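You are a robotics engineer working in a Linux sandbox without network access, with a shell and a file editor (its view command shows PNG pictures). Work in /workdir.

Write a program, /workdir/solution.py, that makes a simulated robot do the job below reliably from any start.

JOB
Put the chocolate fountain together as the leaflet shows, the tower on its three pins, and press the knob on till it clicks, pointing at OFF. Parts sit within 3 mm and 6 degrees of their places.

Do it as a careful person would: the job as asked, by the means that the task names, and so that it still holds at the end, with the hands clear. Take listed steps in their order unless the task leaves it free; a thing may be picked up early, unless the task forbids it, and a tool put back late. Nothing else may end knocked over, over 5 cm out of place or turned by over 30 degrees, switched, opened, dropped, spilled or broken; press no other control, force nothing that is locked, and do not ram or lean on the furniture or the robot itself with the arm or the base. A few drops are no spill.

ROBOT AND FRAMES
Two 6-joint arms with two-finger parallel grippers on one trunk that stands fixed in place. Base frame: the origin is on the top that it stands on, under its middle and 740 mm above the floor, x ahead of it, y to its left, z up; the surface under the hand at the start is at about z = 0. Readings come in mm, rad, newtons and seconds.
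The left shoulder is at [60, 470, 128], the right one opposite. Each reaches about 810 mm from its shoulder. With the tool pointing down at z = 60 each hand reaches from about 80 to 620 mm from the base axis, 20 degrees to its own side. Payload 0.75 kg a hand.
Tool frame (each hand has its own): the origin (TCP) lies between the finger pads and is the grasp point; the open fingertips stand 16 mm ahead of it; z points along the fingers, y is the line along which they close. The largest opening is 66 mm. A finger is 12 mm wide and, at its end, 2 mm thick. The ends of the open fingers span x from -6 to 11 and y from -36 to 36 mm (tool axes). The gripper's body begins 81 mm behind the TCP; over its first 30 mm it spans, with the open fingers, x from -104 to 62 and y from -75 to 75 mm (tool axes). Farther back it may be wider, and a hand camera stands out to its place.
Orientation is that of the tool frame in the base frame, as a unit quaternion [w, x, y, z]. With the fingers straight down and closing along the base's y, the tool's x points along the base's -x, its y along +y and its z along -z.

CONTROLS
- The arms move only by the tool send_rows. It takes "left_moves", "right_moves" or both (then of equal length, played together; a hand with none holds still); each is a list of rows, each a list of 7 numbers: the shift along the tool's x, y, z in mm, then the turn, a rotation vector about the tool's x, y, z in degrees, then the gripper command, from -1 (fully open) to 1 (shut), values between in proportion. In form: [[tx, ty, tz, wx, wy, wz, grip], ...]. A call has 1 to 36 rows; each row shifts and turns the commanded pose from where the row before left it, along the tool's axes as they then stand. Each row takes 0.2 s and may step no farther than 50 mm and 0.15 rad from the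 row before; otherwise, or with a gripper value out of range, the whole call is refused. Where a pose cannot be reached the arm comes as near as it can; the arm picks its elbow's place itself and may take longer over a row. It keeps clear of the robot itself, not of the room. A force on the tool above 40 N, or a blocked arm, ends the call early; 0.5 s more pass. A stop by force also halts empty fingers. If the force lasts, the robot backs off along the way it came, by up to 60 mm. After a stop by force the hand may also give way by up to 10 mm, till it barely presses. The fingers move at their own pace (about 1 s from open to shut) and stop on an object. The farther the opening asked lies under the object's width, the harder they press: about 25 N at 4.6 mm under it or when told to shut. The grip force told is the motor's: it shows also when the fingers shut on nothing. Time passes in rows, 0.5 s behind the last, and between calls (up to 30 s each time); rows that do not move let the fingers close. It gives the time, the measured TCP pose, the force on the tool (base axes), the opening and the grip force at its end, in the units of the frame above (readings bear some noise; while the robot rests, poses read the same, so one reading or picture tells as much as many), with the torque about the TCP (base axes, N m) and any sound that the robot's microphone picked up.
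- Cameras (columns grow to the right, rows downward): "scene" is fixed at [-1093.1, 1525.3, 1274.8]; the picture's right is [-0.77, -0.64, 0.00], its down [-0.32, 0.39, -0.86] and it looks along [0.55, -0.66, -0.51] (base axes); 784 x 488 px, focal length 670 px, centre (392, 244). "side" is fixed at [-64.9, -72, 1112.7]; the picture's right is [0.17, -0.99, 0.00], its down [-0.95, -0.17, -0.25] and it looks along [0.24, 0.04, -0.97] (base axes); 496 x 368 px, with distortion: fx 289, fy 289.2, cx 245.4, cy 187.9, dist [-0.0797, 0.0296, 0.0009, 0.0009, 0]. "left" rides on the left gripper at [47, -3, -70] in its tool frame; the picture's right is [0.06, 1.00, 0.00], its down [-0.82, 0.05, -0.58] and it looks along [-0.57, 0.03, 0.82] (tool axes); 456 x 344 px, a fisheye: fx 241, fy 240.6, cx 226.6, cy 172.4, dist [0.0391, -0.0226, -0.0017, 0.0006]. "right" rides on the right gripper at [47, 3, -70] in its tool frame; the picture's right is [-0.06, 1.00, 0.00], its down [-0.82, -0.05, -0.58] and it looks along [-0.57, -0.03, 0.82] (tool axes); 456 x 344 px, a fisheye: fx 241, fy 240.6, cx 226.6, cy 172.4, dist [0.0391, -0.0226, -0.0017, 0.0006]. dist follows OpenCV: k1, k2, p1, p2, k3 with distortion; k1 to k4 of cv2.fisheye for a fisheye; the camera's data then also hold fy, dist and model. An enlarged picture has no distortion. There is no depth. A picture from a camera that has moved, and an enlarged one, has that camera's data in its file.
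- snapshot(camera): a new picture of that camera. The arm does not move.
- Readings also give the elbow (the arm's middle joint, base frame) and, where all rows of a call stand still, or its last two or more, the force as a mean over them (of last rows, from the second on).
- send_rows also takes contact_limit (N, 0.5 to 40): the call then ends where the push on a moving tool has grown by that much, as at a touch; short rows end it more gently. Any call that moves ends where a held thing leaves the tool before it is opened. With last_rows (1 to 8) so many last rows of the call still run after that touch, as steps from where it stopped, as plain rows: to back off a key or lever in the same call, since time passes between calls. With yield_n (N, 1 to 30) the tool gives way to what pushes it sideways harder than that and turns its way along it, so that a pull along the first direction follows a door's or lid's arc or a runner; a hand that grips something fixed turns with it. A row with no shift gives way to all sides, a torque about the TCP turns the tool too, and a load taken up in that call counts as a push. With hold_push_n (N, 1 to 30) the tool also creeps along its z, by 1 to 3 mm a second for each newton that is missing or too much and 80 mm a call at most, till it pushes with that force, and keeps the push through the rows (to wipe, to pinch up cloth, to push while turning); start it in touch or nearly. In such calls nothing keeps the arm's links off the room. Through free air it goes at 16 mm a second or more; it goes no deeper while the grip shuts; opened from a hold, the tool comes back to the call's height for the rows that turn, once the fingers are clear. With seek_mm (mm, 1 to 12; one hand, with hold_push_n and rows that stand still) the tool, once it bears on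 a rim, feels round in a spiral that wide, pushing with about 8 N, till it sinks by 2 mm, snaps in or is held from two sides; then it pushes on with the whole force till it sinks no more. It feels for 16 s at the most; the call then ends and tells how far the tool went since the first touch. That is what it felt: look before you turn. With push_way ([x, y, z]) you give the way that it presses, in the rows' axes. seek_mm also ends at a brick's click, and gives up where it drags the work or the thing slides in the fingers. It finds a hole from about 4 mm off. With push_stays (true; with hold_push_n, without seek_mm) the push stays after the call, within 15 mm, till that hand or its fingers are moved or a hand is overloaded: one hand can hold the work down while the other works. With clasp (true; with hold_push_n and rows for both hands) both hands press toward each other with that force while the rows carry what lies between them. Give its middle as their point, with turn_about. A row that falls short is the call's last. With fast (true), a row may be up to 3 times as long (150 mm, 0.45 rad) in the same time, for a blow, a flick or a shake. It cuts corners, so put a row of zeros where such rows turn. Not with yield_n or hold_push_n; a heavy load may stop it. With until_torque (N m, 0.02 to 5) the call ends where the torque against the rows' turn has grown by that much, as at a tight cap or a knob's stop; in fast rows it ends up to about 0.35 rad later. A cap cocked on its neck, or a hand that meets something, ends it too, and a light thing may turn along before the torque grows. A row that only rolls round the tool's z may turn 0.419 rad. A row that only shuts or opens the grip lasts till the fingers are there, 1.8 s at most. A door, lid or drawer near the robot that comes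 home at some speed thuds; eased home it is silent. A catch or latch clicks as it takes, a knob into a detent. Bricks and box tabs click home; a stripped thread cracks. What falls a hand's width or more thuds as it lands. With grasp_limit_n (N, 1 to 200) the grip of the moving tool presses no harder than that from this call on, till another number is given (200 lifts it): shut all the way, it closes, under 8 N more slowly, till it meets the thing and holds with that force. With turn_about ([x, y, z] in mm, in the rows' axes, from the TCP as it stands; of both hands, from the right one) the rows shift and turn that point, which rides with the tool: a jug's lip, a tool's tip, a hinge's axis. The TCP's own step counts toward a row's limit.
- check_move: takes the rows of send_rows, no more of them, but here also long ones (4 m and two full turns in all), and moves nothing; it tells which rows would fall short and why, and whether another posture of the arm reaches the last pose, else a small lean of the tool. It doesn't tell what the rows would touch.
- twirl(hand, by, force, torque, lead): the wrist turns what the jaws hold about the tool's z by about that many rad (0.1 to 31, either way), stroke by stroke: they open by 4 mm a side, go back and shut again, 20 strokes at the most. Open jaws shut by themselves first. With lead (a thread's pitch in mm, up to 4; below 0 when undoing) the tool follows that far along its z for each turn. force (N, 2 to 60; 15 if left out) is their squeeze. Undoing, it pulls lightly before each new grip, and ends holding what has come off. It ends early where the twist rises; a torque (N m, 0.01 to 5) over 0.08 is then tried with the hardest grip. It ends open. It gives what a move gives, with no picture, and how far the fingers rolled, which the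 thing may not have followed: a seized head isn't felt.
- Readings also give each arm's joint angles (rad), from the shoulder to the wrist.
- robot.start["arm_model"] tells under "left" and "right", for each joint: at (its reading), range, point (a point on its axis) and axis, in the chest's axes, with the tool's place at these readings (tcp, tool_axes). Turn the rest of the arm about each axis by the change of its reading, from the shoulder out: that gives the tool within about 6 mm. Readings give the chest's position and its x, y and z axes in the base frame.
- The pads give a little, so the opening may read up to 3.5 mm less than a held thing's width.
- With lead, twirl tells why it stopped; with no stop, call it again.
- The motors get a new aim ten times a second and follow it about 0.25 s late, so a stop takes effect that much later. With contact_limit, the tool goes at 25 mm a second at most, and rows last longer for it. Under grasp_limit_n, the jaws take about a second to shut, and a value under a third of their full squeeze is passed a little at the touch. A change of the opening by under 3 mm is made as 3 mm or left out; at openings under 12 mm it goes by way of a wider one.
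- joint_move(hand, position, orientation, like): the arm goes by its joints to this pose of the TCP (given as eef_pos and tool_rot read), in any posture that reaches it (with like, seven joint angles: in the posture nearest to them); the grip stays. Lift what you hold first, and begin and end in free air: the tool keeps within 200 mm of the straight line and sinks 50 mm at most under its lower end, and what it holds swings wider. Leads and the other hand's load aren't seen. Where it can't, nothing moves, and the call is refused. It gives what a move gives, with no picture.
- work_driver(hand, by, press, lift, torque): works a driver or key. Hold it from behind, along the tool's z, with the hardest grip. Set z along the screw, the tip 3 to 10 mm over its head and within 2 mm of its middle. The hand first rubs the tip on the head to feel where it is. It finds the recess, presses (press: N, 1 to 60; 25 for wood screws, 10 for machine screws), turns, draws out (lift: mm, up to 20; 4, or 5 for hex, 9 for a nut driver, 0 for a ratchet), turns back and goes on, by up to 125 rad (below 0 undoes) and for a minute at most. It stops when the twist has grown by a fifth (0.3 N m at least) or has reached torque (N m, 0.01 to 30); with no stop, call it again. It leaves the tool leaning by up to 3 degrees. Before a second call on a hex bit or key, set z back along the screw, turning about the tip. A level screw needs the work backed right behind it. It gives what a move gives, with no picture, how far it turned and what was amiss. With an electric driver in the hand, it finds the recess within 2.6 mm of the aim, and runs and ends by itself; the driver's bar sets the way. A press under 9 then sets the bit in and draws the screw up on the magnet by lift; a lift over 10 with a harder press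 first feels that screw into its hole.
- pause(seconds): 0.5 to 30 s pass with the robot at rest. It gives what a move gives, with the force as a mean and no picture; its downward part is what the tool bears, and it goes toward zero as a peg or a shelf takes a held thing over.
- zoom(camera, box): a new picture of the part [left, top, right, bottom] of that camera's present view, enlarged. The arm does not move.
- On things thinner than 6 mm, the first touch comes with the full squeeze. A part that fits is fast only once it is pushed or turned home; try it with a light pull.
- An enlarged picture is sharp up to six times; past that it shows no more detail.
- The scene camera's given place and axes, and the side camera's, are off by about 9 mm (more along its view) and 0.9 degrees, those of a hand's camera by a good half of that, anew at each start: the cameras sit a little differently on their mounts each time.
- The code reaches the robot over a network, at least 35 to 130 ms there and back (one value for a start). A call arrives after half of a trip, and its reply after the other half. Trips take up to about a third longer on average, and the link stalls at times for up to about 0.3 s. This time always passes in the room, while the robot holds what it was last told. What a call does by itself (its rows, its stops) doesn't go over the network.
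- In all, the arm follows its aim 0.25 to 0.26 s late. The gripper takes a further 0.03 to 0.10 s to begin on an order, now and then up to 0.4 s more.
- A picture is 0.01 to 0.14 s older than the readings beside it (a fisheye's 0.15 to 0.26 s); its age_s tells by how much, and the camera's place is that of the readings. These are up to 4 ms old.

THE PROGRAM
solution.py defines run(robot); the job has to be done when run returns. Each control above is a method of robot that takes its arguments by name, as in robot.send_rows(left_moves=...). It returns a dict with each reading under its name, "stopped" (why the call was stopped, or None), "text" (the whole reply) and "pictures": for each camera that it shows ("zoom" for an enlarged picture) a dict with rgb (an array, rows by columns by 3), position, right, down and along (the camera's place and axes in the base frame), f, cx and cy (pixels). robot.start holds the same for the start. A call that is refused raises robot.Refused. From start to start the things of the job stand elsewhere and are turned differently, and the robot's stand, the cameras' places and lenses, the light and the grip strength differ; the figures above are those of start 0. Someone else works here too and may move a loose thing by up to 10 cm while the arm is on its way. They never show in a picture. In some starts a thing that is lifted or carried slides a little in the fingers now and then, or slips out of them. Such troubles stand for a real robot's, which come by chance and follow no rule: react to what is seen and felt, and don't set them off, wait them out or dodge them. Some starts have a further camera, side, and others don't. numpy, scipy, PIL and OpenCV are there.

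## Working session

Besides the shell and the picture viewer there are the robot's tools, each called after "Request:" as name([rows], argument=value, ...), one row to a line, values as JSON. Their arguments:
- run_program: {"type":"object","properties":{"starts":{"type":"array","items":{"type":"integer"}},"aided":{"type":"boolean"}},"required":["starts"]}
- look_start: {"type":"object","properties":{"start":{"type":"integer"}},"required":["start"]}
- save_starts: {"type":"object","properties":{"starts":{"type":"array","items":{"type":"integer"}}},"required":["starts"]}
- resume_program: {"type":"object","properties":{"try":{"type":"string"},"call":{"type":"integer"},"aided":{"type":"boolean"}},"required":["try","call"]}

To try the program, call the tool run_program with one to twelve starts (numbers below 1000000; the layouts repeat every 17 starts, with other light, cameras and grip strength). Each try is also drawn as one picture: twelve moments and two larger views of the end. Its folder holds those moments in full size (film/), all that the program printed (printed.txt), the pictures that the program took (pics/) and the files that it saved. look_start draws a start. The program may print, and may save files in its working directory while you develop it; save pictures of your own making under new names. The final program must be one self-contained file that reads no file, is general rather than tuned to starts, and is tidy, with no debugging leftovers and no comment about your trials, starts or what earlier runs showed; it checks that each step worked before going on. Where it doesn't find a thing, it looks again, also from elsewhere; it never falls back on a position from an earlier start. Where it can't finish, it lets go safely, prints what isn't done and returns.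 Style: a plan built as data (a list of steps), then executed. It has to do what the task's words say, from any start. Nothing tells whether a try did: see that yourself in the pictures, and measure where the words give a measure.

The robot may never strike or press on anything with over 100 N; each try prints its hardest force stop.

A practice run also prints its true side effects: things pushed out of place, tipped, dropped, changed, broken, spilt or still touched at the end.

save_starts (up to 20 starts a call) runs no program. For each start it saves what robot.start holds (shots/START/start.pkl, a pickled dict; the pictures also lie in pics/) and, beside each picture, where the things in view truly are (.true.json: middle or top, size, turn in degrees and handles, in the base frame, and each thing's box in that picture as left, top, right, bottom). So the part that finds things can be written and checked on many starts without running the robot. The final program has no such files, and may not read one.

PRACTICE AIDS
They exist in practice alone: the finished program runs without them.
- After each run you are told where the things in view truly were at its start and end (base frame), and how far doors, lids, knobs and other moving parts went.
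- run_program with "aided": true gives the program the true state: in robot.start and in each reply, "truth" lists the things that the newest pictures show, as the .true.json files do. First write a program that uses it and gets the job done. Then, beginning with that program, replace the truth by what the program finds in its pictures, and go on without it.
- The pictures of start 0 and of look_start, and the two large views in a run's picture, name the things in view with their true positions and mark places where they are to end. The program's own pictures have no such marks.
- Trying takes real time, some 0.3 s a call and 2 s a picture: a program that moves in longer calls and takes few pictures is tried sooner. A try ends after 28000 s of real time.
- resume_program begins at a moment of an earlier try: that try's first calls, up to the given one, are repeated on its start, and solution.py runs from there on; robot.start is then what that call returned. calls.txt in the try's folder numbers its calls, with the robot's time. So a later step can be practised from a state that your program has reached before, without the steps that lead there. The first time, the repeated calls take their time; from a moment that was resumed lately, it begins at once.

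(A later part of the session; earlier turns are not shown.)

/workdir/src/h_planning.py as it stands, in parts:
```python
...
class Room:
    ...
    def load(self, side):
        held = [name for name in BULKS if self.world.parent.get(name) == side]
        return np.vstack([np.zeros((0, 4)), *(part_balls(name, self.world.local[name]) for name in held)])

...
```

Request:
run_program(starts=[513,530,547])

```text
start 513: the program ran to its end; ended at 764 s after 402 calls; force stops 0; side effects: none; picture: runs/038_start513/film.png
truly, at the start (base frame, mm): fountain basin middle [191.0, 312.0, 17.0], turned 172.0 degrees; fountain auger middle [356.0, 250.0, 92.0], turned -70.0 degrees; fountain tower middle [448.0, 374.0, 83.0], turned 73.0 degrees; large fountain tier middle [144.0, -57.0, 19.0], turned 173.0 degrees; middle fountain tier middle [289.0, -104.0, 17.0], turned -77.0 degrees; small fountain tier middle [-6.0, -144.0, 15.0], turned 162.0 degrees; fountain crown middle [116.0, -331.0, 14.0], turned 98.0 degrees; fountain knob middle [47.0, 212.0, 9.0], turned 50.0 degrees; fountain base middle [223.0, 100.0, 45.0], turned -90.0 degrees; auger stand middle [356.0, 250.0, 13.0], turned -70.0 degrees; leaflet middle [514.0, -267.0, 133.0], turned -87.0 degrees
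truly, at the end (base frame, mm): fountain basin middle [261.0, 99.0, 79.0], turned 150.0 degrees; fountain auger middle [260.0, 100.0, 152.0], turned -90.0 degrees; fountain tower middle [260.0, 99.0, 157.0], turned 29.0 degrees; large fountain tier middle [261.0, 99.0, 131.0], turned 127.0 degrees; middle fountain tier middle [260.0, 99.0, 171.0], turned -108.0 degrees; small fountain tier middle [260.0, 99.0, 207.0], turned 88.0 degrees; fountain crown middle [260.0, 99.0, 242.0], turned -13.0 degrees; fountain knob middle [148.0, 100.0, 39.0], turned -91.0 degrees; leaflet middle [514.0, -267.0, 133.0], turned -87.0 degrees

start 530: the program ran to its end; ended at 855 s after 430 calls; force stops 0; side effects: none; picture: runs/038_start530/film.png
truly, at the start (base frame, mm): fountain basin middle [191.0, 312.0, 17.0], turned 172.0 degrees; fountain auger middle [356.0, 250.0, 92.0], turned -70.0 degrees; fountain tower middle [448.0, 374.0, 83.0], turned 73.0 degrees; large fountain tier middle [144.0, -57.0, 19.0], turned 173.0 degrees; middle fountain tier middle [289.0, -104.0, 17.0], turned -77.0 degrees; small fountain tier middle [-6.0, -144.0, 15.0], turned 162.0 degrees; fountain crown middle [116.0, -331.0, 14.0], turned 98.0 degrees; fountain knob middle [47.0, 212.0, 9.0], turned 50.0 degrees; auger stand middle [356.0, 250.0, 13.0], turned -70.0 degrees; fountain base middle [223.0, 100.0, 45.0], turned -90.0 degrees; leaflet middle [514.0, -267.0, 133.0], turned -87.0 degrees
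truly, at the end (base frame, mm): fountain basin middle [260.0, 100.0, 79.0], turned 150.0 degrees; fountain auger middle [260.0, 100.0, 152.0], turned -94.0 degrees; fountain tower middle [260.0, 99.0, 157.0], turned 30.0 degrees; large fountain tier middle [260.0, 99.0, 131.0], turned 124.0 degrees; middle fountain tier middle [260.0, 99.0, 171.0], turned -107.0 degrees; small fountain tier middle [259.0, 100.0, 207.0], turned 92.0 degrees; fountain crown middle [259.0, 99.0, 242.0], turned -14.0 degrees; fountain knob middle [148.0, 101.0, 39.0], turned -94.0 degrees; leaflet middle [514.0, -267.0, 133.0], turned -87.0 degrees
small tier: the right arm stopped short: stopped in row 12 (right hand): the held thing left the tool; the commanded pose is now the measured one
knob: the knob has slid too far in the fingers
knob: the left arm cannot reach along its line
knob: no hand can bring the knob to its place
knob: no hand can bring the knob to its place
knob: no hand can bring the knob to its place
knob: no hand can bring the knob to its place
knob: no hand can bring the knob to its place
knob: no hand can bring the knob to its place
knob: no hand can bring the knob to its place
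knob: no hand can bring the knob to its place
<run_path>.Trouble: the knob does not come to its place
NOT DONE ['knob']

start 547: the program ran to its end; ended at 827 s after 414 calls; force stops 0; side effects: none; picture: runs/038_start547/film.png
truly, at the start (base frame, mm): fountain basin middle [191.0, 312.0, 17.0], turned 172.0 degrees; fountain auger middle [356.0, 250.0, 92.0], turned -70.0 degrees; fountain tower middle [448.0, 374.0, 83.0], turned 73.0 degrees; large fountain tier middle [144.0, -57.0, 19.0], turned 173.0 degrees; middle fountain tier middle [289.0, -104.0, 17.0], turned -77.0 degrees; small fountain tier middle [-6.0, -144.0, 15.0], turned 162.0 degrees; fountain crown middle [116.0, -331.0, 14.0], turned 98.0 degrees; fountain knob middle [47.0, 212.0, 9.0], turned 50.0 degrees; fountain base middle [223.0, 100.0, 45.0], turned -90.0 degrees; auger stand middle [356.0, 250.0, 13.0], turned -70.0 degrees; leaflet middle [514.0, -267.0, 133.0], turned -87.0 degrees
truly, at the end (base frame, mm): fountain basin middle [260.0, 99.0, 79.0], turned 150.0 degrees; fountain auger middle [260.0, 100.0, 152.0], turned -90.0 degrees; fountain tower middle [261.0, 100.0, 157.0], turned 29.0 degrees; large fountain tier middle [261.0, 100.0, 131.0], turned 123.0 degrees; middle fountain tier middle [260.0, 100.0, 171.0], turned -108.0 degrees; small fountain tier middle [260.0, 99.0, 207.0], turned 91.0 degrees; fountain crown middle [261.0, 100.0, 242.0], turned -17.0 degrees; fountain knob middle [148.0, 101.0, 39.0], turned -92.0 degrees; leaflet middle [514.0, -267.0, 133.0], turned -87.0 degrees
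basin: the basin is not where it was
```

```bash
cd /workdir && awk '/STATE 7/,0' runs/038_start530/log.txt | cut -c1-190 | head -120; for s in 513 547; do echo == $s; awk '/STATE 7/,0' runs/038_start$s/log.txt | grep -E "hold|move|turning|TROUBLE" | cut -c1-160; done
```

```text
334 STATE 7 t 646.00 cpu 44.75
337 . measure knob left True 0.61 177 1.30 [ 1.07 -1.25 -0.56 -0.38 -0.16  0.01] #235
338 turn knob left [0.1  0.1  0.1  0.11 0.12 0.13 0.14 0.12 0.09 0.13 0.18 0.25 0.79 0.89 0.94 0.92 0.85 0.19 0.13 0.1  0.16 0.06 0.07 0.05 0.04 0.03 0.06 0.04 0.04 0.04 0.04 0.11 0.12 0.1  
338 . measure knob left True 0.67 337 0.70 [-0.01  0.32 -0.42  0.06  0.28  0.37] #237
338 move knob left 18.96 None [505. 440.   0.] [-0.42 -0.07 -0.91]
341 . measure knob left True 0.66 254 1.30 [-0.72  0.47 -0.57  0.22  0.29 -0.07] #238
343 . measure knob left True 0.66 266 1.00 [-0.31  0.15 -0.83  0.09  0.04 -0.16] #239
348 . measure knob left True 0.70 267 1.10 [-0.02  0.35 -0.51  0.3  -0.08  0.16] #240
350 gap knob 27.90 28.60
352 . calm knob 0.70 0.70 0.54 [ 0.48  0.71 -0.57 -0.25 -0.37  0.2 ]
352 . measure knob left True 0.70 248 0.50 [ 0.42  0.68 -0.53 -0.21 -0.26  0.28] #241
352 hold knob 5.45 0.50
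355 . calm knob 0.60 0.61 0.71 [-0.32 -0.19  0.17 -0.22  1.31  0.11]
355 SWINGS knob 0 [0.66 0.61 0.56 0.56 0.42 0.37 0.47 0.59 0.55 0.34 0.46 0.55 0.4  0.5  0.37 0.44 0.46 0.42 0.24 0.59 0.29 0.55 0.31 0.33 0.36 0.4  0.25 0.55]
355 . measure knob left True 0.60 204 0.70 [-0.2  -0.13  0.14 -0.18  0.58  0.1 ] #242
356 roll knob left [-0.03  0.39  0.93  0.98  0.95  0.84  0.26] 20 0.98 0.45 #243
356 look True [-1.27 -0.27 39.98 -0.    0.92  0.37] 27.90
356 hold knob 5.97 0.49
358 . calm knob 0.60 0.59 0.38 [-0.23 -0.13  0.07 -0.45  1.21 -0.27]
358 SWINGS knob 0 [0.64 0.59 0.59 0.6  0.57 0.39 0.4  0.57 0.59 0.44 0.49 0.57 0.53 0.41 0.39 0.39 0.48 0.4  0.28 0.57 0.36 0.57 0.35 0.31 0.38 0.3  0.33 0.51]
358 . measure knob left True 0.60 204 0.40 [-0.12 -0.06  0.06 -0.03  0.41 -0.35] #244
359 roll knob left [-0.04  0.41  0.93  0.98  0.95  0.84  0.3 ] 20 0.98 0.35 #245
359 look True [-0.25  0.32 -0.58  0.01  0.3  -0.04] 27.90
362 . measure knob left True 0.55 227 0.40 [-0.59 -0.31  0.52  0.44 -1.1  -0.75] #246
363 roll knob left [0.17 0.79 0.9  0.94 0.92 0.83 0.2 ] 21 0.94 0.32 #247
363 look True [-0.74  0.26 -0.22  0.43 -0.6  -0.66] 40.90
363 move knob left 9.83 base [-112.1    0.    30.3] [-0.   -0.84 -0.55]
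367 . measure knob left True 0.65 275 1.70 [ 0.7  -0.65  0.11  0.34  0.81  0.47] #248
369 . measure knob left True 0.65 285 1.50 [-0.19  0.82  0.18  0.56  0.1   0.05] #249
372 . measure knob left True 0.69 285 0.90 [ 0.21  0.08  0.02  0.02 -0.41  0.03] #250
373 gap knob 27.70 28.60
375 . calm knob 0.69 0.69 0.58 [-0.34 -0.11  0.22 -1.04 -0.34 -0.3 ]
375 . measure knob left True 0.69 254 0.60 [-0.34 -0.1   0.22 -0.99 -0.33 -0.29] #251
375 hold knob 3.30 0.01
381 SLID knob 0.62 0.66 6.13 [-0.07  0.49  0.01 -0.13 -0.07 -3.53]
381 . measure knob left True 0.66 200 2.50 [-0.07  0.49  0.01 -0.13 -0.07 -3.53] #252
381 . measure base left True 0.78 144 4.10 [ 1.23  0.6   0.36 -0.64 -0.13  0.05] #253
382 roll knob left [0.73 0.81 0.86 0.86 0.82 0.66 0.69] 21 0.86 -0.40 #254
383 . measure base right True 0.98 26 0.10 [ 0.24 -0.03 -0.17 -0.01 -0.06 -0.01] #255
383 . measure knob right True 0.57 149 5.30 [ 0.22  1.56  0.85 -1.38 -0.51 -0.5 ] #256
384 roll knob right [0.44 0.5  0.75 0.75 0.7  0.48 0.43] 25 0.75 -0.56 #257
384 look True [-9.99 45.29 33.27 -0.89 -0.09 -4.36] 27.30
384 hold knob 2.89 -0.04
384 TROUBLE the knob has slid too far in the fingers
387 . calm knob 0.65 0.65 1.33 [-0.15 -0.22 -0.16  0.83  0.46  0.28]
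387 . measure knob left True 0.65 250 1.30 [-0.13 -0.23 -0.14  0.66  0.32  0.29] #258
387 move knob left 9.91 base [-112.1    0.    30.3] [ 0.14 -0.81 -0.57]
387 hold knob 3.35 0.00
388 . calm knob 0.66 0.66 0.21 [-0.1  -0.01 -0.06  0.15  0.46 -0.05]
388 . measure knob left True 0.66 199 0.20 [-0.07 -0.03 -0.05  0.08  0.28 -0.03] #259
388 . measure base left True 0.80 142 2.20 [-0.14  0.14  0.4  -0.5  -0.03  0.02] #260
389 roll knob left [0.73 0.79 0.83 0.82 0.85 0.63 0.67] 21 0.82 -0.58 #261
390 . measure base right True 0.88 28 0.10 [ 0.11 -0.   -0.08  0.01 -0.06  0.01] #262
390 . measure knob right True 0.60 146 3.30 [-0.08  0.57 -0.03 -0.85 -0.4   1.06] #263
391 roll knob right [0.42 0.52 0.7  0.74 0.64 0.47 0.49] 25 0.74 -0.23 #264
391 look True [-13.59  44.68  33.17  -0.64   0.35  -0.62] 27.30
391 hold knob 2.95 0.01
393 . calm knob 0.70 0.67 0.60 [-0.24 -0.14 -0.77  3.38  2.15 -0.72]
393 . measure knob left True 0.70 198 0.60 [-0.02 -0.19 -0.11  0.33  0.29 -0.31] #265
393 . measure base left True 0.70 96 2.10 [ 0.24 -0.56  0.11 -0.47 -0.09  0.15] #266
394 roll knob left [0.76 0.81 0.83 0.82 0.83 0.61 0.66] 21 0.82 -0.71 #267
395 . measure base right True 0.77 126 2.50 [-0.42 -0.86 -0.44  0.05 -0.08  0.18] #268
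395 . measure knob right True 0.56 124 0.30 [-0.28  0.04 -0.2   0.05 -0.06  1.69] #269
396 roll knob right [0.13 0.53 0.58 0.6  0.36 0.4  0.43] 18 0.60 -0.62 #270
396 look True [-1.24  1.16 15.29  0.26  0.57 -0.3 ] 27.30
401 at gate [-0.34  0.25 14.2   0.03 -0.06 -0.17]
403 . calm knob 0.73 0.73 0.38 [-0.02 -0.34 -0.12  0.18  0.34 -0.43]
403 . measure knob left True 0.73 197 0.40 [-0.02 -0.27 -0.09  0.11  0.24 -0.4 ] #271
403 . measure base left True 0.65 85 2.30 [ 0.31 -0.06  0.3  -0.52 -0.1   0.02] #272
404 roll knob left [0.76 0.83 0.84 0.83 0.83 0.61 0.68] 21 0.83 -0.66 #273
405 . measure base right True 0.80 178 1.20 [-0.18  0.43 -0.2   0.13 -0.28  0.14] #274
405 . measure knob right True 0.56 118 1.20 [ 0.29  0.6  -0.32  0.01 -0.02  1.63] #275
406 roll knob right [-0.   -0.    0.26  0.3   0.18  0.29  0.28] 10 0.30 0.06 #276
406 look True [0.22 0.42 7.58 0.47 0.33 0.6 ] 27.30
408 . calm knob 0.74 0.73 0.42 [ 0.04 -0.32 -0.09  0.32  0.15 -0.73]
408 . measure knob left True 0.74 198 0.40 [ 0.05 -0.19 -0.03  0.2   0.1  -0.48] #277
408 . measure base left True 0.58 82 1.40 [ 0.11 -0.03 -0.4   0.01 -0.16  0.32] #278
409 roll knob left [0.69 0.8  0.85 0.84 0.83 0.61 0.63] 21 0.84 -0.68 #279
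410 . measure base right True 0.80 201 0.90 [-0.12  0.3   0.07  0.1  -0.2   0.19] #280
410 . measure knob right True 0.63 115 0.30 [-0.23  0.11 -0.19  0.08 -0.09  1.23] #281
411 roll knob right [-0.   -0.   -0.    0.24  0.17  0.23  0.2 ] 8 0.24 0.40 #282
411 look True [ 0.51 -0.23  0.82  0.06  0.05  0.19] 27.30
412 REPLY send_rows {'heard': 'snap'}
415 . measure knob left True 0.74 234 0.20 [ 0.07 -0.39 -0.39  0.53 -0.57 -1.39] #283
415 . measure base left True 0.83 137 5.60 [-0.13 -0.27  0.06 -0.8   0.08 -0.35] #284
416 roll knob left [ 0.49  0.59  0.82  0.86  0.82  0.5  -0.02] 22 0.86 -1.16 #285
417 . measure base right True 0.82 207 1.80 [-0.42  0.5   0.15  0.12 -0.08 -0.22] #286
417 . measure knob right True 0.59 121 2.10 [-0.23  1.21  0.07 -0.08 -0.18  2.85] #287
418 roll knob right [-0.   -0.   -0.    0.25  0.27  0.18  0.12] 6 0.25 -0.08 #288
418 look True [-0.1   0.72 -0.57  1.23 -0.27 -0.82] 33.40
418 move knob left 15.31 base [-112.1    0.    30.3] [ 0.1  -0.82 -0.56]
424 . measure knob left True 0.69 289 1.50 [ 0.36 -1.07 -0.14 -0.66 -0.02 -0.19] #289
424 TROUBLE the left arm cannot reach along its line
429 . measure knob left True 0.64 350 1.30 [-0.07 -0.55 -0.46  0.4   0.26 -0.1 ] #290
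429 TROUBLE no hand can bring the knob to its place
429 TROUBLE no hand can bring the knob to its place
429 TROUBLE no hand can bring the knob to its place
429 TROUBLE no hand can bring the knob to its place
429 TROUBLE no hand can bring the knob to its place
429 TROUBLE no hand can bring the knob to its place
429 TROUBLE no hand can bring the knob to its place
429 TROUBLE no hand can bring the knob to its place
429 Traceback (most recent call last):
  File "solution.py", line 2037, in run
    todo=PLAN[k:]; DEV['part']=PLAN[k].part; dump(w,k); w.carry_out(PLAN[k]); log('RESULT',PLAN[k].part,*w.off_seat(PLAN[k]))
                                                        ~~~~~~~~~~~^^^^^^^^^
  File "solution.py", line 1941, in carry_out
    raise Trouble(f"the {step.part} does not come to its place")
<run_path>.Trouble: the knob does not come to its place

== 513
326 move knob left 18.80 None [505. 440.   0.] [-0.42 -0.07 -0.91]
338 hold knob 4.46 0.50
342 hold knob 5.94 0.51
349 move knob left 9.84 base [-112.1    0.    30.3] [-0.   -0.82 -0.57]
362 hold knob 4.38 0.02
371 hold knob 4.33 -0.03
== 547
336 move knob left 18.85 None [505. 440.   0.] [-0.42 -0.07 -0.91]
346 hold knob 5.47 0.51
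350 hold knob 6.24 0.51
357 move knob left 9.78 base [-112.1    0.    30.3] [ 0.01 -0.82 -0.57]
371 hold knob 4.20 0.00
380 hold knob 3.24 -0.01
```

```bash
cd /workdir && cat src/m_grasps.py src/g_motion.py src/e_arm.py
```

```text
# ----------------------------------------------------------------------------------------------
# Choosing a hand and a grasp with which a part can be taken and also set down
# ----------------------------------------------------------------------------------------------

PAD = TIP - 4 * UP                  # the point of the tool that comes to a part's axis
LIFT = 45.0
RELAY_COST = 5.0

# A hold: the height and width at which the pads close, how much wider they open, and the tilts of the hand
# in degrees, the best liked first. It is tried from so many sides and needs so much room.
Hold = namedtuple("Hold", "height width margin tilts sides room", defaults=(ANY, 9.0))
HOLDS = {
    "basin": [Hold(18.5, 59.1, 7, (10, 0, 20, -10, -20))],
    "auger": [Hold(130.0, 21.0, 22, (20, 30, 10, 40, 50))],
    "tower": [Hold(152.0, 30.7, 22, (30, 40, 20, 50, 60)), Hold(119.0, 36.9, 22, (40, 50, 60))],
    "large tier": [Hold(34.5, 51.0, 15, (40, 35, 45, 50, -40, -50))],
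    "middle tier": [Hold(30.5, 45.0, 20, (35, 30, 40, 45, 50, -40, -50))],
    "small tier": [Hold(26.5, 39.0, 22, (25, 15, 35, 45, 50, -30, -45))],
    "crown": [Hold(25.0, 58.0, 8, (20, 10, 30, 40, 50, -30))],
    "knob": [Hold(11.5, 28.6, 12, (25, 35, -15, 20, -25, -10, 45, -5))],
}
CRAMPED_HOLDS = {"knob": [Hold(11.5, 28.6, 5, (57, 55), 180, 4.0)]}     # from the side, under the basin's rim

Grasp = namedtuple("Grasp", "side pose width opening room dislike")     # the pose is the tool's, in the part's frame
Move = namedtuple("Move", "cost grasp onto seat")                       # onto None is the table


def grasps(name, holds):
    """The basin is held across two of its pins, every other part across its axis."""
    for k, hold in enumerate(holds):
        if name == "basin":
            lines = [(polar(-PIN_CIRCLE / 2, pin), pin + flip) for pin in THIRDS for flip in (0, np.pi)]
        else:
            lines = [(0 * UP, azimuth) for azimuth in around(hold.sides)]
        for (i, tilt), (middle, azimuth) in product(enumerate(hold.tilts), lines):
            axes = pointing(azimuth, rad(tilt))
            pose = frame(middle + hold.height * UP - axes @ PAD, axes)
            if min((block.distance(apply(pose, HAND_BALLS[:, :3])) - HAND_BALLS[:, 3]).min() for block in BULKS[name]) > 4:
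                opening = min(FULLY_OPEN, hold.width + hold.margin)
                yield from (Grasp(side, pose, hold.width, opening, hold.room, 0.25 * i + 0.5 * k) for side in SIDES)


def behind(tool, distance=55.0):
    return shifted(tool, -distance * tool[:3, 2])


def hover(tool):
    """The pose from which the open hand comes to a part on the table."""
    return shifted(behind(tool), 25 * UP)


class Chooser:
    """Plans a part's next move: to its seat if one grasp will do, else to a spot on the table where it is taken anew."""

    def __init__(self, world, step, held):
        self.world, self.step, self.known = world, step, {}
        self.rooms = {side: Room(world, side, without=[step.part], other_postures=[HOME]) for side in SIDES}
        self.grasps = list(grasps(step.part, HOLDS[step.part]))
        self.seats = seats(step) + [upright(step.seat, rad(yaw)) for yaw in (-1.5, 1.5, -3, 3) if held and step.clicks]
        self.goals = [world.pose(step.onto) @ seat for seat in self.seats]
        if step.part in CRAMPED_HOLDS and np.isinf(self.rates(self.goals[:1], step.height, behind)).all():
            self.grasps += [grasp for grasp in grasps(step.part, CRAMPED_HOLDS[step.part])
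                            if self.rate(grasp, self.goals[0] @ grasp.pose, step.height, behind) < np.inf]
        if held:
            self.grasps.append(held._replace(pose=inv(world.local[step.part])))
            self.taking = np.append(np.full(len(self.grasps) - 1, np.inf), 0)
        else:
            rise, away = (step.height, behind) if world.parent[step.part] else (LIFT, hover)
            self.taking = self.rates([world.pose(step.part)], rise, away)[0]

    def rate(self, grasp, tool, rise, away):
        """The awkwardness of the postures at a grasp, away from it and up by a rise; infinite if they don't work."""
        key = (grasp.side, grasp.room, rise, *tool[:3].round(2).ravel().tolist())
            postures, cost = [], 0.0
            for each in (tool, away(tool), shifted(tool, rise / 2 * UP), shifted(tool, rise * UP)):
                if cost < np.inf:
                    postures.append(self.world.joints_for(grasp.side, each))
                    cost = max(cost, strain(postures[-1]))
            if cost < np.inf:
                spare = self.rooms[grasp.side].working_room(postures, grasp.opening) - grasp.room
                cost += 3 * np.exp(-spare / 6) if spare > 0 else np.inf
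            self.known[key] = cost + grasp.dislike / 2

    def rates(self, poses, rise, away, among=None):
        """A table of ratings, by the part's pose and the grasp."""
        return np.array([[self.rate(grasp, pose @ grasp.pose, rise, away) if among is None or among[k] else np.inf
                          for k, grasp in enumerate(self.grasps)] for pose in poses])

    def best(self, costs, onto, places):
        place, grasp = np.unravel_index(costs.argmin(), costs.shape)
        return Move(costs.min(), self.grasps[grasp], onto, places[place])

    def spots(self, sides):
        """Free spots on the table, first those that these hands reach with ease."""
        points = np.mgrid[120:560:35, -330:500:35, 0:1].reshape(3, -1).T.astype(float)
        room = self.rooms["left"]
        free = np.min([room.free(points + height * UP, room.obstacles + room.feet) for height in (10, 40, 80, 130)], axis=0)
        free -= footprint(self.step.part)
        start = self.world.pose(self.step.part)[:3, 3]

        def effort(side, point):
            outward = heading(point - self.world.local[side + " shoulder"][:3, 3])
            return min(strain(self.world.joints_for(side, frame(point + 30 * UP, pointing(outward, rad(tilt))))) + tilt / 40
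                       for tilt in (0, 20, 40))

        costs = [sum(min((effort(side, point) for side in group), default=0) for group in sides) + 4 * np.exp(-each / 50)
                 + 0.003 * norm(point - start) if each > 30 else np.inf for point, each in zip(points, free)]
        chosen = []
        for k in np.argsort(costs):
            if costs[k] < np.inf and all(norm(points[k] - other) > 60 for other in chosen):
                chosen.append(points[k])
                yield points[k]

    def set_aside(self):
        """The move that stands the part on the table."""
        for spot in islice(self.spots([{self.grasps[-1].side}]), 10):
            stands = [upright(spot, yaw) for yaw in around(ANY)]
            move = self.best(self.rates(stands, LIFT, hover, np.isfinite(self.taking)), None, stands)
            if move.cost < np.inf:
                return move
        raise Trouble(f"there is no room for the {self.step.part}")

    def choose(self, by_table=False):
        step, start = self.step, self.world.pose(self.step.part)
        askew = np.array([[40 * abs(wrap(yaw_of(seat), 2 * np.pi / step.turns))] for seat in self.seats])
        turning = np.array([[0.05 * abs(wrap(yaw_of(inv(start) @ goal)))] for goal in self.goals])
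        setting = self.rates(self.goals, step.height, behind) + askew
        best = self.best(self.taking + setting + turning + (np.inf if by_table else 0), step.onto, self.seats)
        setting = setting.min(0)
        ends = [np.isfinite(self.taking), np.isfinite(setting)]
        floor = self.taking.min() + setting.min() + RELAY_COST * (4 if step.part == "auger" else 1)
        for spot in islice(self.spots([{self.grasps[k].side for k in np.flatnonzero(end)} for end in ends]), 6):
            if best.cost < floor + 3 or floor == np.inf:
                break
            stands = [upright(spot, yaw) for yaw in around(ANY)]
            standing = self.rates(stands, LIFT, hover, ends[0] | ends[1])
            onward = (standing + setting).min(1, keepdims=True) + floor - self.taking.min() - setting.min()
            best = min(best, self.best(self.taking + standing + onward, None, stands), key=lambda move: move.cost)
        if best.cost == np.inf:
            raise Trouble(f"no hand can bring the {step.part} to its place")
        return best
# ----------------------------------------------------------------------------------------------
# Moving the arms. Their joints are soft and stick, so each is led by what it would lag.
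# ----------------------------------------------------------------------------------------------

OPEN, SHUT = -1.0, 1.0
ROWS_PER_CALL = 36
LANDING_NOISE = rad(0.35)
STIFFNESS = 1000 * np.array([100, 245, 400, 60, 130, 25])     # of the joints, in N mm a radian
ROW_UNITS = np.repeat([1, 180 / np.pi], 3)


class Trouble(Exception):
    """Something did not go as planned."""


def read_pose(reply, side):
    w, x, y, z = reply[side + "_tool_rot"]
    return frame(reply[side + "_eef_pos"], Rotation.from_quat([x, y, z, w]).as_matrix())


def expected_lag(joints):
    """How far the joints sag from their command, and how wide their friction's dead band is."""
    load = np.hypot(*links(joints)[1][3, :2]) / 500
    return rad([0, 0.9 * load - 0.1, 0.25, 0, 0.05, 0]), rad([0.1, 0.5 + 0.5 * load, 0.35, 0.1, 0.2, 0.15])


class Arms:
    """Sends joint paths as rows and keeps the world's joint readings up to date."""

    def __init__(self, robot, world):
        self.robot, self.world, self.reply = robot, world, robot.start
        self.aim, self.shoulder = {}, {}
        self.grip = dict.fromkeys(SIDES, OPEN)
        self.extra_lead = {side: np.zeros((2, 6)) for side in SIDES}
        self.aim_unsure = set(SIDES)
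        self.clicked = False        # whether the knob was last heard to snap on, not to pop off
        for side in SIDES:
            picture, tool = robot.start["pictures"][side], read_pose(robot.start, side)
            shoulder = np.add(robot.start["chest position"], robot.start["arm_model"][side]["point"][1])
            axes = Rotation.from_matrix(np.column_stack([picture[k] for k in ("right", "down", "along")])).as_matrix()
            self.aim[side], self.shoulder[side] = tool, frame(shoulder)
            world.add_arm(side, shoulder, self.read_joints(side), inv(tool) @ frame(picture["position"], axes))

    def read_joints(self, side):
        return solve_joints(inv(self.shoulder[side]) @ read_pose(self.reply, side))

    def gap(self, side):
        return self.reply[side + "_finger_gap"]

    def take(self, reply):
        sounds = str(reply.get("heard"))
        if "snap" in sounds or "pop" in sounds:
            self.clicked = sounds.rfind("snap") > sounds.rfind("pop")
        if "left_eef_pos" in reply:
            self.reply = reply
            for side in SIDES:
                self.world.move_arm(side, self.read_joints(side))
        return reply

    def command(self, side, joints, ways):
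        """The pose to command so that joints moving in these ways (-1, 0, 1) come to these readings."""
        sag, band = expected_lag(joints)
        down, up = self.extra_lead[side]
        lead = (up + down) / 2 - sag + ways * np.maximum(band + (up - down) / 2, 0)
        return self.shoulder[side] @ links(joints + lead)[2]

    def send(self, side, poses, **options):
        rows = []
        for pose in poses:
            step = six_of(inv(self.aim[side]) @ pose)
            parts = int(max(norm(step[:3]) / 48, norm(step[3:]) / 0.145)) + 1
            for k in range(parts):
                row = np.round(six_of(inv(self.aim[side]) @ pose) / (parts - k) * ROW_UNITS, 1)
                self.aim[side] = self.aim[side] @ nudge(row / ROW_UNITS)
                rows.append([*row.tolist(), self.grip[side]])
        for first in range(0, len(rows), ROWS_PER_CALL):
            reply = self.take(self.robot.send_rows(**{side + "_moves": rows[first:first + ROWS_PER_CALL]}, **options))
            cut_short = reply["stopped"] or next((key for key in reply if "out of reach" in key), None)
            if cut_short:
                self.aim[side] = read_pose(reply, side)
                self.aim_unsure.add(side)
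                raise Trouble(f"the {side} arm stopped short: {cut_short}")

    def follow(self, side, path, learning):
        """Goes through joint readings, one to a row, and then eases the lead off."""
        path = np.vstack([self.world.joints[side], path])
        needed = np.abs(path - path[0]).max(0) * JOINT_LEVERS > 0.3
        ways = np.sign(np.diff(path, axis=0)) * needed
        rows = [(path[0], ways[0]), *zip(path[1:], ways), (path[-1], ways[-1]), (path[-1], np.zeros(6))]
        self.send(side, [self.command(side, *row) for row in rows])
        log("follow", side, data=dict(side=side, path=path, ways=ways[-1], read=self.world.joints[side], aim=solve_joints(inv(self.shoulder[side]) @ self.aim[side]), lead=self.extra_lead[side].copy(), held=[n for n, p in self.world.parent.items() if p == side and n in BULKS]))
        missed = np.clip(path[-1] - self.world.joints[side], -0.02, 0.02)
        missed = learning * (missed - np.clip(missed, -LANDING_NOISE, LANDING_NOISE) * [0.7, 0.4, 0.5, 0.8, 0.7, 0.8])
        self.extra_lead[side] += missed * np.array([ways[-1] < 0, ways[-1] > 0])

    def swing(self, side, stops, pace):
        """Goes by straight lines of the joints through some stops, at up to so many mm a row."""
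        stops = np.vstack([self.world.joints[side], stops])
        run = np.concatenate([[0], np.cumsum(norm(np.diff(stops, axis=0) * [450, 450, 400, 280, 280, 280], axis=1) + 1e-6)])
        count = int(1.4 * run[-1] / pace) + 3
        speed = np.minimum(1, np.sin((np.arange(count) + 0.5) / count * np.pi) * 1.5)
        reached = np.cumsum(speed) / speed.sum() * run[-1]
        self.extra_lead[side] *= 0.8
        self.follow(side, np.column_stack([np.interp(reached, run, column) for column in stops.T]), 0.7)

    def glide(self, side, goal, pace=6.0, learning=0.9):
        """Takes the tool along a straight line to a true pose, at so many mm a row."""
        start = self.world.pose(side)
        step = six_of(inv(start) @ goal)
        count = int(max(norm(step[:3]), 200 * norm(step[3:])) / pace) + 1
        shares = np.concatenate([np.arange(1, count), [count - 0.25] * (count > 1), [count]]) / count
        path = np.array([self.world.joints_for(side, start @ nudge(share * step)) for share in shares])
        now = self.world.joints[side]
        least = np.minimum(-OVERREACH, leeway(now) - 0.01)
        if any((leeway(joints) < least).any() or joints[4] * now[4] < 0 for joints in path):
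            raise Trouble(f"the {side} arm cannot reach along its line")
        self.follow(side, path, learning)

    def miss(self, side, goal, point):
        """How far a point that rides with the tool is from where the goal would put it."""
        return apply(goal, point) - apply(self.world.pose(side), point)

    def trim(self, side, goal, point=TIP, within=0.4, tries=6):
        """Glides to a pose again and again till a point of the tool is there."""
        for _ in range(tries):
            askew = norm(rotvec(inv(goal) @ self.world.pose(side)))
            if norm(self.miss(side, goal, point) * [1, 1, 0.4]) < within and askew < 0.015:
                return
            self.glide(side, goal)

    def push(self, side, force):
        """Presses straight down for a moment: each joint is led as far as its share of the force bends it."""
        joints = self.world.joints[side]
        axes, points, tool = links(joints)
        bend = np.cross(axes, apply(tool, TIP) - points) @ (-force * UP) / STIFFNESS
        ways = np.sign(bend) * (np.abs(bend) > 0.002)
        shares = (0.25, 0.5, 0.75, 1, 1, 1, 1, 0.6, 0.2, 0)
        self.send(side, [self.command(side, joints + share * bend, ways * (share > 0)) for share in shares])

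    def seek(self, side, force, width):
        """Presses down, feeling round for a hole, till the tool sinks no more."""
        rows = [[0, 0, 0, 0, 0, 0, self.grip[side]]] * 8
        way = self.world.pose(side)[:3, :3].T @ -UP
        self.take(self.robot.send_rows(**{side + "_moves": rows}, hold_push_n=force, push_way=way.tolist(), seek_mm=width))
        self.aim[side] = read_pose(self.reply, side)
        self.aim_unsure.add(side)

    def set_grip(self, side, grip):
        self.grip[side] = grip
        self.send(side, [self.aim[side]] * 3)

    def open_to(self, side, gap):
        self.set_grip(side, float(1 - 2 * gap / FULLY_OPEN))

    def regain_aim(self, side):
        """After a stop the commanded pose is not known exactly; a move by the joints sets it anew."""
        if side in self.aim_unsure:
            pose = self.command(side, self.world.joints[side], np.zeros(6))
            x, y, z, w = Rotation.from_matrix(pose[:3, :3]).as_quat().tolist()
            with suppress(self.robot.Refused):
                self.take(self.robot.joint_move(hand=side, position=pose[:3, 3].tolist(), orientation=[w, x, y, z],
                                                like=self.reply[side + "_joint angles"]))
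                self.aim[side] = pose
            self.aim_unsure.remove(side)
# ----------------------------------------------------------------------------------------------
# An arm's links, in a frame at its shoulder
# ----------------------------------------------------------------------------------------------

SIDES = ("left", "right")
OTHER = {"left": "right", "right": "left"}
UPPER_ARM, FOREARM, HAND = np.array([60.0, 0.0, 300.0]), 299.7, 199.7
JOINTS_LOW = np.array([-1.31, -1.2, 0.45, -2.5, 0.2, -2.9])     # clear of stops, body and singular postures
JOINTS_HIGH = np.array([1.31, 1.17, 2.85, 2.5, 2.13, 2.9])
BACKWARD_LOW = np.array([-1.31, -1.2, 0.45, -0.5, -1.2, -2.9])  # the same with the wrist bent backward
BACKWARD_HIGH = np.array([1.31, 1.17, 2.85, 0.5, -0.2, 2.9])
JOINT_LEVERS = np.array([450.0, 450.0, 400.0, 150.0, 200.0, 60.0])
OVERREACH = 0.04                                                # by so much these limits may be passed at need
FULLY_OPEN = 65.9


def links(joints):
    """The joints' axes, a point on each, and the tool's pose."""
    waist = rot_z(joints[0])
    elbow = waist @ rot_y(joints[1]) @ UPPER_ARM
    forearm = waist @ rot_y(joints[1] + joints[2] - np.pi / 2)
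    wrist = elbow + FOREARM * forearm[:, 0]
    bent = forearm @ rot_x(joints[3]) @ rot_y(joints[4])
    tool = bent @ rot_x(joints[5]) @ rot_y(np.pi / 2)
    axes = np.array([UP, waist[:, 1], waist[:, 1], forearm[:, 0], bent[:, 1], bent[:, 0]])
    points = np.array([0 * UP, 0 * UP, elbow, wrist, wrist, wrist])
    return axes, points, frame(wrist + HAND * tool[:, 2], tool)


def solve_joints(tool):
    """The joints for a tool pose, elbow up. The wrist bends backward only where that saves it half a roll."""
    wrist = tool[:3, 3] - HAND * tool[:3, 2]
    upper = norm(UPPER_ARM)
    far = np.clip(norm(wrist), 50, upper + FOREARM - 1e-6)
    rise = np.arctan2(wrist[2], np.hypot(wrist[0], wrist[1]))
    waist = heading(wrist)
    elbow_rise = rise + np.arccos((upper ** 2 + far ** 2 - FOREARM ** 2) / (2 * upper * far))
    shoulder = np.arctan2(UPPER_ARM[2], UPPER_ARM[0]) - elbow_rise
    pitch = np.arccos((FOREARM ** 2 + far ** 2 - upper ** 2) / (2 * FOREARM * far)) - rise
    w = (rot_z(waist) @ rot_y(pitch)).T @ tool[:3, :3] @ rot_y(-np.pi / 2)
    roll, bend, spin = np.arctan2(w[1, 0], -w[2, 0]), np.arccos(np.clip(w[0, 0], -1, 1)), np.arctan2(w[0, 1], w[0, 2])
    if abs(roll) > 2.57:
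        roll, bend, spin = wrap(roll + np.pi), -bend, wrap(spin + np.pi)
    return np.array([waist, shoulder, pitch - shoulder + np.pi / 2, roll, bend, spin])


def limits(joints):
    return (JOINTS_LOW, JOINTS_HIGH) if joints[4] > 0 else (BACKWARD_LOW, BACKWARD_HIGH)


def leeway(joints):
    """How far each joint is from its limits."""
    low, high = limits(joints)
    return np.minimum(joints - low, high - joints)


def strain(joints):
    """How awkward a posture is; infinite beyond the joints' limits."""
    room = leeway(joints)
    if room.min() < 0:
        return np.inf
    return np.exp(-room / 0.15).sum() + 0.1 * joints[3] ** 2 + 0.05 * joints[5] ** 2 + 4 * (joints[4] < 0)


def pointing(azimuth, tilt):
    """Tool axes with the fingers leaning from straight down toward an azimuth, and closing level."""
    return rot_z(azimuth) @ rot_y(np.pi - tilt)


def finger_balls(gap):
    """Small balls (x, y, z, radius) along the fingers' edges, in the tool's frame."""
    depths = [15, 6, -4, -15, -26, -38, -50, -63, -76]
    sections = [np.interp(depths, [-76, -45, -26, 16], edge) for edge in
                ([-28, -28, -15, 0.8], [22, 30, 17, 8.8], [5, 5, 5, 0.8], [23, 23, 19, 0.8])]
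    return np.array([(x, side * (gap / 2 + y), z, 1.0) for z, x0, x1, y0, y1 in zip(depths, *sections)
                     for x in (x0, x1) for y in (y0, y1) for side in (-1, 1)])


HAND_BALLS = np.array([*((0, y, -100, 23) for y in range(-57, 58, 19)), (48, 0, -82, 20), (30, 0, -98, 20),
                       (-45, 0, -118, 26), (-80, -12, -128, 30), (-80, 12, -128, 30),
                       (0, 0, -135, 40), (0, 0, -168, 38), (0, 0, -200, 42)], float)


def arm_balls(shoulder, joints, tool_balls):
    """Balls that hold the arm, followed by those that ride with its tool, in the base frame."""
    _, points, tool = links(joints)
    elbow, wrist = points[2], points[3]
    centres = np.vstack([np.outer([0.3, 0.55, 0.8, 1], elbow), elbow + np.outer(np.arange(1, 6) / 6, wrist - elbow),
                         apply(tool, tool_balls[:, :3])])
    return np.column_stack([apply(shoulder, centres), np.concatenate([[50, 40, 45, 55, 50, 45, 38, 38, 38], tool_balls[:, 3]])])
```

```bash
cd /workdir && cat dev/run.py && ls runs/038_start530 | head -30 && sed -n 365,425p runs/038_start530/calls.txt | cut -c1-140
```

```text
import pickle,time,base64,traceback,os
np.set_printoptions(precision=2,suppress=True,linewidth=200)
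class Counting:
    def __init__(s,robot,n=0): s.robot,s.n,s.start,s.Refused,s.t=robot,n,robot.start,robot.Refused,0
    def __getattr__(s,k):
        def f(**a):
            r=getattr(s.robot,k)(**a); s.n+=1; s.t=r.get('time_s',s.t)
            extra={x:y for x,y in r.items() if not x.startswith(("left_","right_","chest")) and "allow a turn" not in x and x not in('text','pictures','time_s','stops so far') and not x.startswith('stopped in') and y}
            tr=extra.pop('truth',None)
            if extra: log('REPLY',k,extra)
            if tr and DEV.get('part'):
                for t in (tr['things'] if isinstance(tr,dict) else tr):
                    if DEV['part'].split()[0] in t['name'] and 'stand' not in t['name']: log('TRUE',t['name'],t['centre'],t['yaw'])
            if k in('send_rows','joint_move') and DEV.get('trace'): log('POSE',k,r[DEV['trace']+'_eef_pos'],round(np.degrees(heading(read_pose(r,DEV['trace'])[:3,1])),1),r[DEV['trace']+'_ft_force'],r[DEV['trace']+'_finger_gap'])
            return r
        return f
DEV=dict(robot=None,k=0)
def keep(name,x):
    with open(name,'ab') as f: pickle.dump(x,f)
def log(*a,fit=None,data=None):
    if data is not None: return keep('moves.pkl',dict(data,n=DEV['robot'].n))
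    line=' '.join(f'{x:.2f}' if isinstance(x,(float,np.floating)) else str(x) for x in a)
    if fit is not None and DEV.get('draw',True) and DEV.get('surveyed'):
        DEV['k']+=1; pic=fit.picture; im=pic.rgb.copy()
        for pose,col in ((fit.guess,(0,120,255)),(fit.pose,(0,255,0))):
            o=Outline(pic,fit.shape,pose,fit.others,6)
            for u,v in o.pixels(pose): cv2.circle(im,(int(round(u*8)),int(round(v*8))),4,col,-1,cv2.LINE_AA,3)
        cv2.putText(im,f"{DEV['k']} {a[1]} {fit.match:.2f}",(3,14),0,0.45,(0,255,255),1,cv2.LINE_AA)
        key=lambda sh: next((n for n in SHAPES if SHAPES[n][0] is sh[0]),None) or (2*(sh[0].corners[:,1].min()+0.2),len(sh))
        keep('fits.pkl',dict(k=DEV['k'],name=a[1],kind=a[0],side=a[2] if a[0]=='measure' else None,jpg=cv2.imencode('.jpg',pic.rgb,[cv2.IMWRITE_JPEG_QUALITY,97])[1],f=pic.f,centre=pic.centre,bend=pic.bend,pose=fit.pose,guess=fit.guess,prior=fit.prior,match=fit.match,others=[(key(sh),P) for sh,P in fit.others]))
        os.makedirs('fits',exist_ok=True); cv2.imwrite(f"fits/{DEV['k']:03d}.jpg",im[:,:,::-1]); line+=f" #{DEV['k']}"
    if a[0]=='measure' and a[3] and a[6]<12: line='. '+line
    with open('log.txt','a') as f: f.write(f"{DEV['robot'].n} {line}\n")
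def dump(w,k):
    a=dict(w.arms.__dict__); [a.pop(x) for x in('robot','world')]; a['reply']={x:y for x,y in a['reply'].items() if x!='pictures'}
    e={x:y for x,y in w.eyes.__dict__.items() if x not in('robot','world','arms','lens')}
    lens={s:{x:y for x,y in p.__dict__.items() if x not in('rgb','levels')} for s,p in w.eyes.lens.items()}
    o={x:y for x,y in w.__dict__.items() if x not in('robot','world','arms','eyes')}; o['grasp']=None
    pickle.dump(dict(n=w.robot.n,k=k,world=w.world.__dict__,arms=a,eyes=e,lens=lens,own=o),open(f'state{k}.pkl','wb'))
    log('STATE',k,'t',w.robot.t,'cpu',time.process_time())
def restore(robot,st):
    def new(c,d): o=c.__new__(c); o.__dict__.update(d); return o
    W=new(World,st['world']); A=new(Arms,dict(st['arms'],robot=robot,world=W))
    E=new(Eyes,dict(st['eyes'],robot=robot,world=W,arms=A,lens={s:new(Picture,d) for s,d in st['lens'].items()}))
    return new(Worker,dict(st['own'],robot=robot,world=W,arms=A,eyes=E))
def scene(w,point,half):
    if 'scene' not in DEV: DEV['scene']=w.robot.snapshot(camera='scene')['pictures']['scene']
    p=DEV['scene']; d=point-p['position']; u=p['cx']+p['f']*(d@p['right'])/(d@p['along']); v=p['cy']+p['f']*(d@p['down'])/(d@p['along'])
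    return w.robot.zoom(camera='scene',box=[int(u-half),int(v-half),int(u+half),int(v+half)])['pictures']['zoom']['rgb']
def run(robot):
    st=pickle.load(open(RESUME,'rb')) if RESUME else None
    R=DEV['robot']=Counting(robot,st['n'] if st else 0)
    w=None; todo=PLAN
    try:
        if st: w=restore(R,st)
        else: w=Worker(R); w.survey()
        DEV['surveyed']=True
        for k in range(min(st['k'],7) if st else 0,LAST):
            todo=PLAN[k:]; DEV['part']=PLAN[k].part; dump(w,k); w.carry_out(PLAN[k]); log('RESULT',PLAN[k].part,*w.off_seat(PLAN[k]))
        dump(w,LAST)
        todo=w.inspect() if LAST==8 else []
    except Exception:
        log(traceback.format_exc()); print(traceback.format_exc().splitlines()[-1][:200])
    if w: w.retire(todo)
    if todo: print('NOT DONE',[s.part for s in todo])
calls.txt
film
film.png
fits
fits.pkl
log.txt
moves.pkl
pics
printed.txt
solution.py
state0.pkl
state1.pkl
state2.pkl
state3.pkl
state4.pkl
state5.pkl
state6.pkl
state7.pkl
365 726.4 s send_rows
366 727.9 s send_rows
367 728.0 s zoom
368 731.1 s send_rows
369 731.2 s zoom
370 734.0 s send_rows
371 735.4 s send_rows
372 735.5 s zoom
373 737.0 s send_rows
374 740.5 s send_rows
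375 740.6 s zoom
376 749.4 s send_rows
377 757.5 s send_rows
378 762.1 s send_rows
379 770.0 s send_rows
380 770.8 s send_rows
381 771.0 s zoom
382 771.5 s zoom
383 771.8 s zoom
384 772.1 s zoom
385 773.9 s pause
386 775.6 s send_rows
387 775.7 s zoom
388 777.6 s zoom
389 778.1 s zoom
390 778.4 s zoom
391 778.7 s zoom
392 782.2 s send_rows
393 782.3 s zoom
394 782.8 s zoom
395 783.0 s zoom
396 783.4 s zoom
397 785.0 s send_rows
398 786.5 s send_rows
399 788.1 s send_rows
400 789.6 s send_rows
401 791.0 s send_rows
402 793.2 s send_rows
403 793.4 s zoom
404 793.8 s zoom
405 794.1 s zoom
406 794.4 s zoom
407 796.6 s send_rows
408 796.7 s zoom
409 797.2 s zoom
410 797.5 s zoom
411 797.8 s zoom
412 800.6 s send_rows
413 802.2 s send_rows
414 805.6 s send_rows
415 805.8 s zoom
416 806.0 s zoom
417 806.3 s zoom
418 806.6 s zoom
419 815.4 s send_rows
420 816.2 s send_rows
421 824.1 s send_rows
422 827.9 s send_rows
423 829.2 s send_rows
424 829.3 s zoom
425 831.0 s pause
```

```bash
cd /workdir && cat > dev/t40.py <<'E'
import pickle,sys,numpy as np
np.set_printoptions(precision=2,suppress=True,linewidth=200)
for run in sys.argv[1:]:
    f=open(f'/workdir/runs/{run}/moves.pkl','rb'); M=[]
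    while True:
        try: M.append(pickle.load(f))
        except EOFError: break
    print(run)
    for m in M:
        if m['side']=='left' and m['path'][-1][4]<0: print(m['n'],m['held'],m['path'][-1],m['read'],m['aim'])
E
python dev/t40.py 038_start530 038_start513; python - <<'E'
import pickle
s=pickle.load(open('/workdir/shots/3/start.pkl','rb'))
print(s['arm_model']['left']['range'], s['arm_model']['left']['at'])
E
```

```text
038_start530
378 ['knob'] [-1.26 -0.27  2.74  0.4  -0.33 -0.28] [-1.27 -0.28  2.74  0.41 -0.32 -0.3 ] [-1.26 -0.28  2.74  0.4  -0.33 -0.28]
386 ['knob'] [-1.27 -0.28  2.74  0.4  -0.32 -0.29] [-1.27 -0.28  2.74  0.39 -0.32 -0.29] [-1.27 -0.29  2.74  0.39 -0.32 -0.28]
392 ['knob'] [-1.3  -0.06  2.6   0.23 -0.37 -0.14] [-1.3  -0.06  2.61  0.23 -0.38 -0.15] [-1.3  -0.07  2.6   0.22 -0.38 -0.13]
397 ['knob'] [-1.31 -0.05  2.61  0.19 -0.39 -0.11] [-1.31 -0.05  2.61  0.21 -0.39 -0.13] [-1.31 -0.06  2.6   0.18 -0.4  -0.1 ]
398 ['knob'] [-1.31 -0.05  2.61  0.19 -0.39 -0.11] [-1.31 -0.05  2.61  0.17 -0.39 -0.09] [-1.31 -0.06  2.6   0.18 -0.4  -0.1 ]
399 ['knob'] [-1.31 -0.05  2.61  0.19 -0.39 -0.11] [-1.31 -0.06  2.61  0.18 -0.39 -0.1 ] [-1.31 -0.06  2.6   0.18 -0.4  -0.1 ]
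400 ['knob'] [-1.31 -0.05  2.61  0.19 -0.39 -0.11] [-1.31 -0.05  2.61  0.2  -0.39 -0.12] [-1.31 -0.06  2.6   0.18 -0.4  -0.1 ]
401 ['knob'] [-1.31 -0.05  2.61  0.19 -0.39 -0.11] [-1.31 -0.05  2.61  0.2  -0.39 -0.11] [-1.31 -0.06  2.6   0.19 -0.39 -0.1 ]
402 ['knob'] [-1.31 -0.02  2.61  0.18 -0.43 -0.09] [-1.31 -0.03  2.61  0.18 -0.42 -0.1 ] [-1.31 -0.03  2.61  0.17 -0.43 -0.09]
407 ['knob'] [-1.3   0.01  2.62  0.18 -0.48 -0.09] [-1.31  0.01  2.62  0.17 -0.47 -0.08] [-1.3   0.01  2.61  0.18 -0.48 -0.08]
414 [] [-1.28 -0.26  2.74  0.31 -0.33 -0.21] [-1.28 -0.27  2.75  0.31 -0.33 -0.21] [-1.28 -0.27  2.74  0.3  -0.33 -0.2 ]
038_start513
365 ['knob'] [-1.26 -0.27  2.75  0.4  -0.34 -0.27] [-1.27 -0.27  2.75  0.38 -0.33 -0.26] [-1.26 -0.28  2.74  0.39 -0.34 -0.27]
372 ['knob'] [-1.34 -0.06  2.62  0.04 -0.41  0.  ] [-1.34 -0.06  2.62  0.03 -0.4   0.01] [-1.34 -0.07  2.62  0.04 -0.41 -0.  ]
377 ['knob'] [-1.31 -0.05  2.62  0.17 -0.43 -0.08] [-1.31 -0.05  2.62  0.18 -0.43 -0.09] [-1.31 -0.06  2.62  0.17 -0.44 -0.09]
378 ['knob'] [-1.31 -0.05  2.62  0.17 -0.43 -0.08] [-1.31 -0.05  2.62  0.19 -0.43 -0.09] [-1.31 -0.06  2.62  0.17 -0.43 -0.08]
379 ['knob'] [-1.31 -0.02  2.63  0.16 -0.46 -0.07] [-1.31 -0.01  2.63  0.14 -0.47 -0.06] [-1.31 -0.03  2.62  0.15 -0.47 -0.07]
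384 ['knob'] [-1.3   0.02  2.64  0.17 -0.52 -0.07] [-1.31  0.02  2.64  0.16 -0.52 -0.06] [-1.3   0.01  2.63  0.17 -0.52 -0.07]
385 ['knob'] [-1.3   0.03  2.64  0.17 -0.53 -0.06] [-1.3   0.03  2.64  0.17 -0.53 -0.07] [-1.3   0.02  2.63  0.16 -0.53 -0.06]
392 [] [-1.28 -0.25  2.77  0.27 -0.4  -0.15] [-1.28 -0.25  2.77  0.27 -0.4  -0.16] [-1.28 -0.26  2.76  0.26 -0.4  -0.16]
[[-3.05433, 3.05433], [-1.81514, 1.22173], [0.0, 0.0], [0.03491, 3.10669], [-3.05433, 3.05433], [-1.8326, 2.19911], [-3.05433, 3.05433]] [0.6709, -0.01553, 0.0, 1.41721, -0.00087, 1.74917, 0.66898]
```

```bash
cd /workdir && ls dev && python - <<'E'
import json,glob,pickle
import numpy as np
for s in range(17):
    T={}
    for f in glob.glob(f'shots/{s}/pics/*.true.json'):
        d=json.load(open(f))
        for t in (d['things'] if isinstance(d,dict) else d): T[t['name']]=t
    st=pickle.load(open(f'shots/{s}/start.pkl','rb'))
    b=[t for n,t in T.items() if 'base' in n]
    key=[k for k in b[0] if k in('middle','centre')][0]
    print(s,b[0][key],np.round(st['chest position']),np.round(st['arm_model']['left']['point'][1]),np.round(st['arm_model']['right']['point'][1]))
E
```

```text
__pycache__
armdata.pkl
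b2.py
bench.py
calib.py
calib2.py
common.py
common2.py
ed.py
f.py
kin.py
l.sh
m.py
mock.py
over.py
over_inject.py
p1.py
rig.py
run.py
s.sh
sheet.py
spot2.py
t1.py
t10.py
t11.py
t12.py
t13.py
t14.py
t15.py
t16.py
t17.py
t18.py
t19.py
t2.py
t20.py
t21.py
t22.py
t23.py
t24.py
t25.py
t26.py
t27.py
t3.py
t30.py
t31.py
t32.py
t4.py
t40.py
t5.py
t6.py
t7.py
t8.py
t9.py
0 [323.0, 100.0, 45.0] [ -0.  -0. 128.] [ 60. 470.   0.] [  60. -470.    0.]
1 [273.0, 150.0, 45.0] [ -0.  -0. 128.] [ 60. 470.   0.] [  60. -470.    0.]
2 [373.0, 150.0, 45.0] [ -0.   0. 128.] [ 60. 470.   0.] [  60. -470.    0.]
3 [223.0, 100.0, 45.0] [ -0.   0. 128.] [ 60. 470.   0.] [  60. -470.    0.]
4 [373.0, 150.0, 45.0] [  0.   0. 128.] [ 60. 470.   0.] [  60. -470.    0.]
5 [373.0, 150.0, 45.0] [ -0.   0. 128.] [ 60. 470.   0.] [  60. -470.    0.]
6 [373.0, 150.0, 45.0] [ -0.   0. 128.] [ 60. 470.   0.] [  60. -470.    0.]
7 [373.0, 150.0, 45.0] [  0.   0. 128.] [ 60. 470.   0.] [  60. -470.    0.]
8 [323.0, 0.0, 45.0] [  0.   0. 128.] [ 60. 470.   0.] [  60. -470.    0.]
9 [373.0, 150.0, 45.0] [ -0.  -0. 128.] [ 60. 470.   0.] [  60. -470.    0.]
10 [273.0, 150.0, 45.0] [  0.   0. 128.] [ 60. 470.   0.] [  60. -470.    0.]
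11 [373.0, 150.0, 45.0] [  0.   0. 128.] [ 60. 470.   0.] [  60. -470.    0.]
12 [373.0, 150.0, 45.0] [  0.   0. 128.] [ 60. 470.   0.] [  60. -470.    0.]
13 [373.0, 150.0, 45.0] [ -0.  -0. 128.] [ 60. 470.   0.] [  60. -470.    0.]
14 [373.0, 150.0, 45.0] [  0.   0. 128.] [ 60. 470.   0.] [  60. -470.    0.]
15 [373.0, 150.0, 45.0] [  0.   0. 128.] [ 60. 470.   0.] [  60. -470.    0.]
16 [373.0, 150.0, 45.0] [  0.   0. 128.] [ 60. 470.   0.] [  60. -470.    0.]
```

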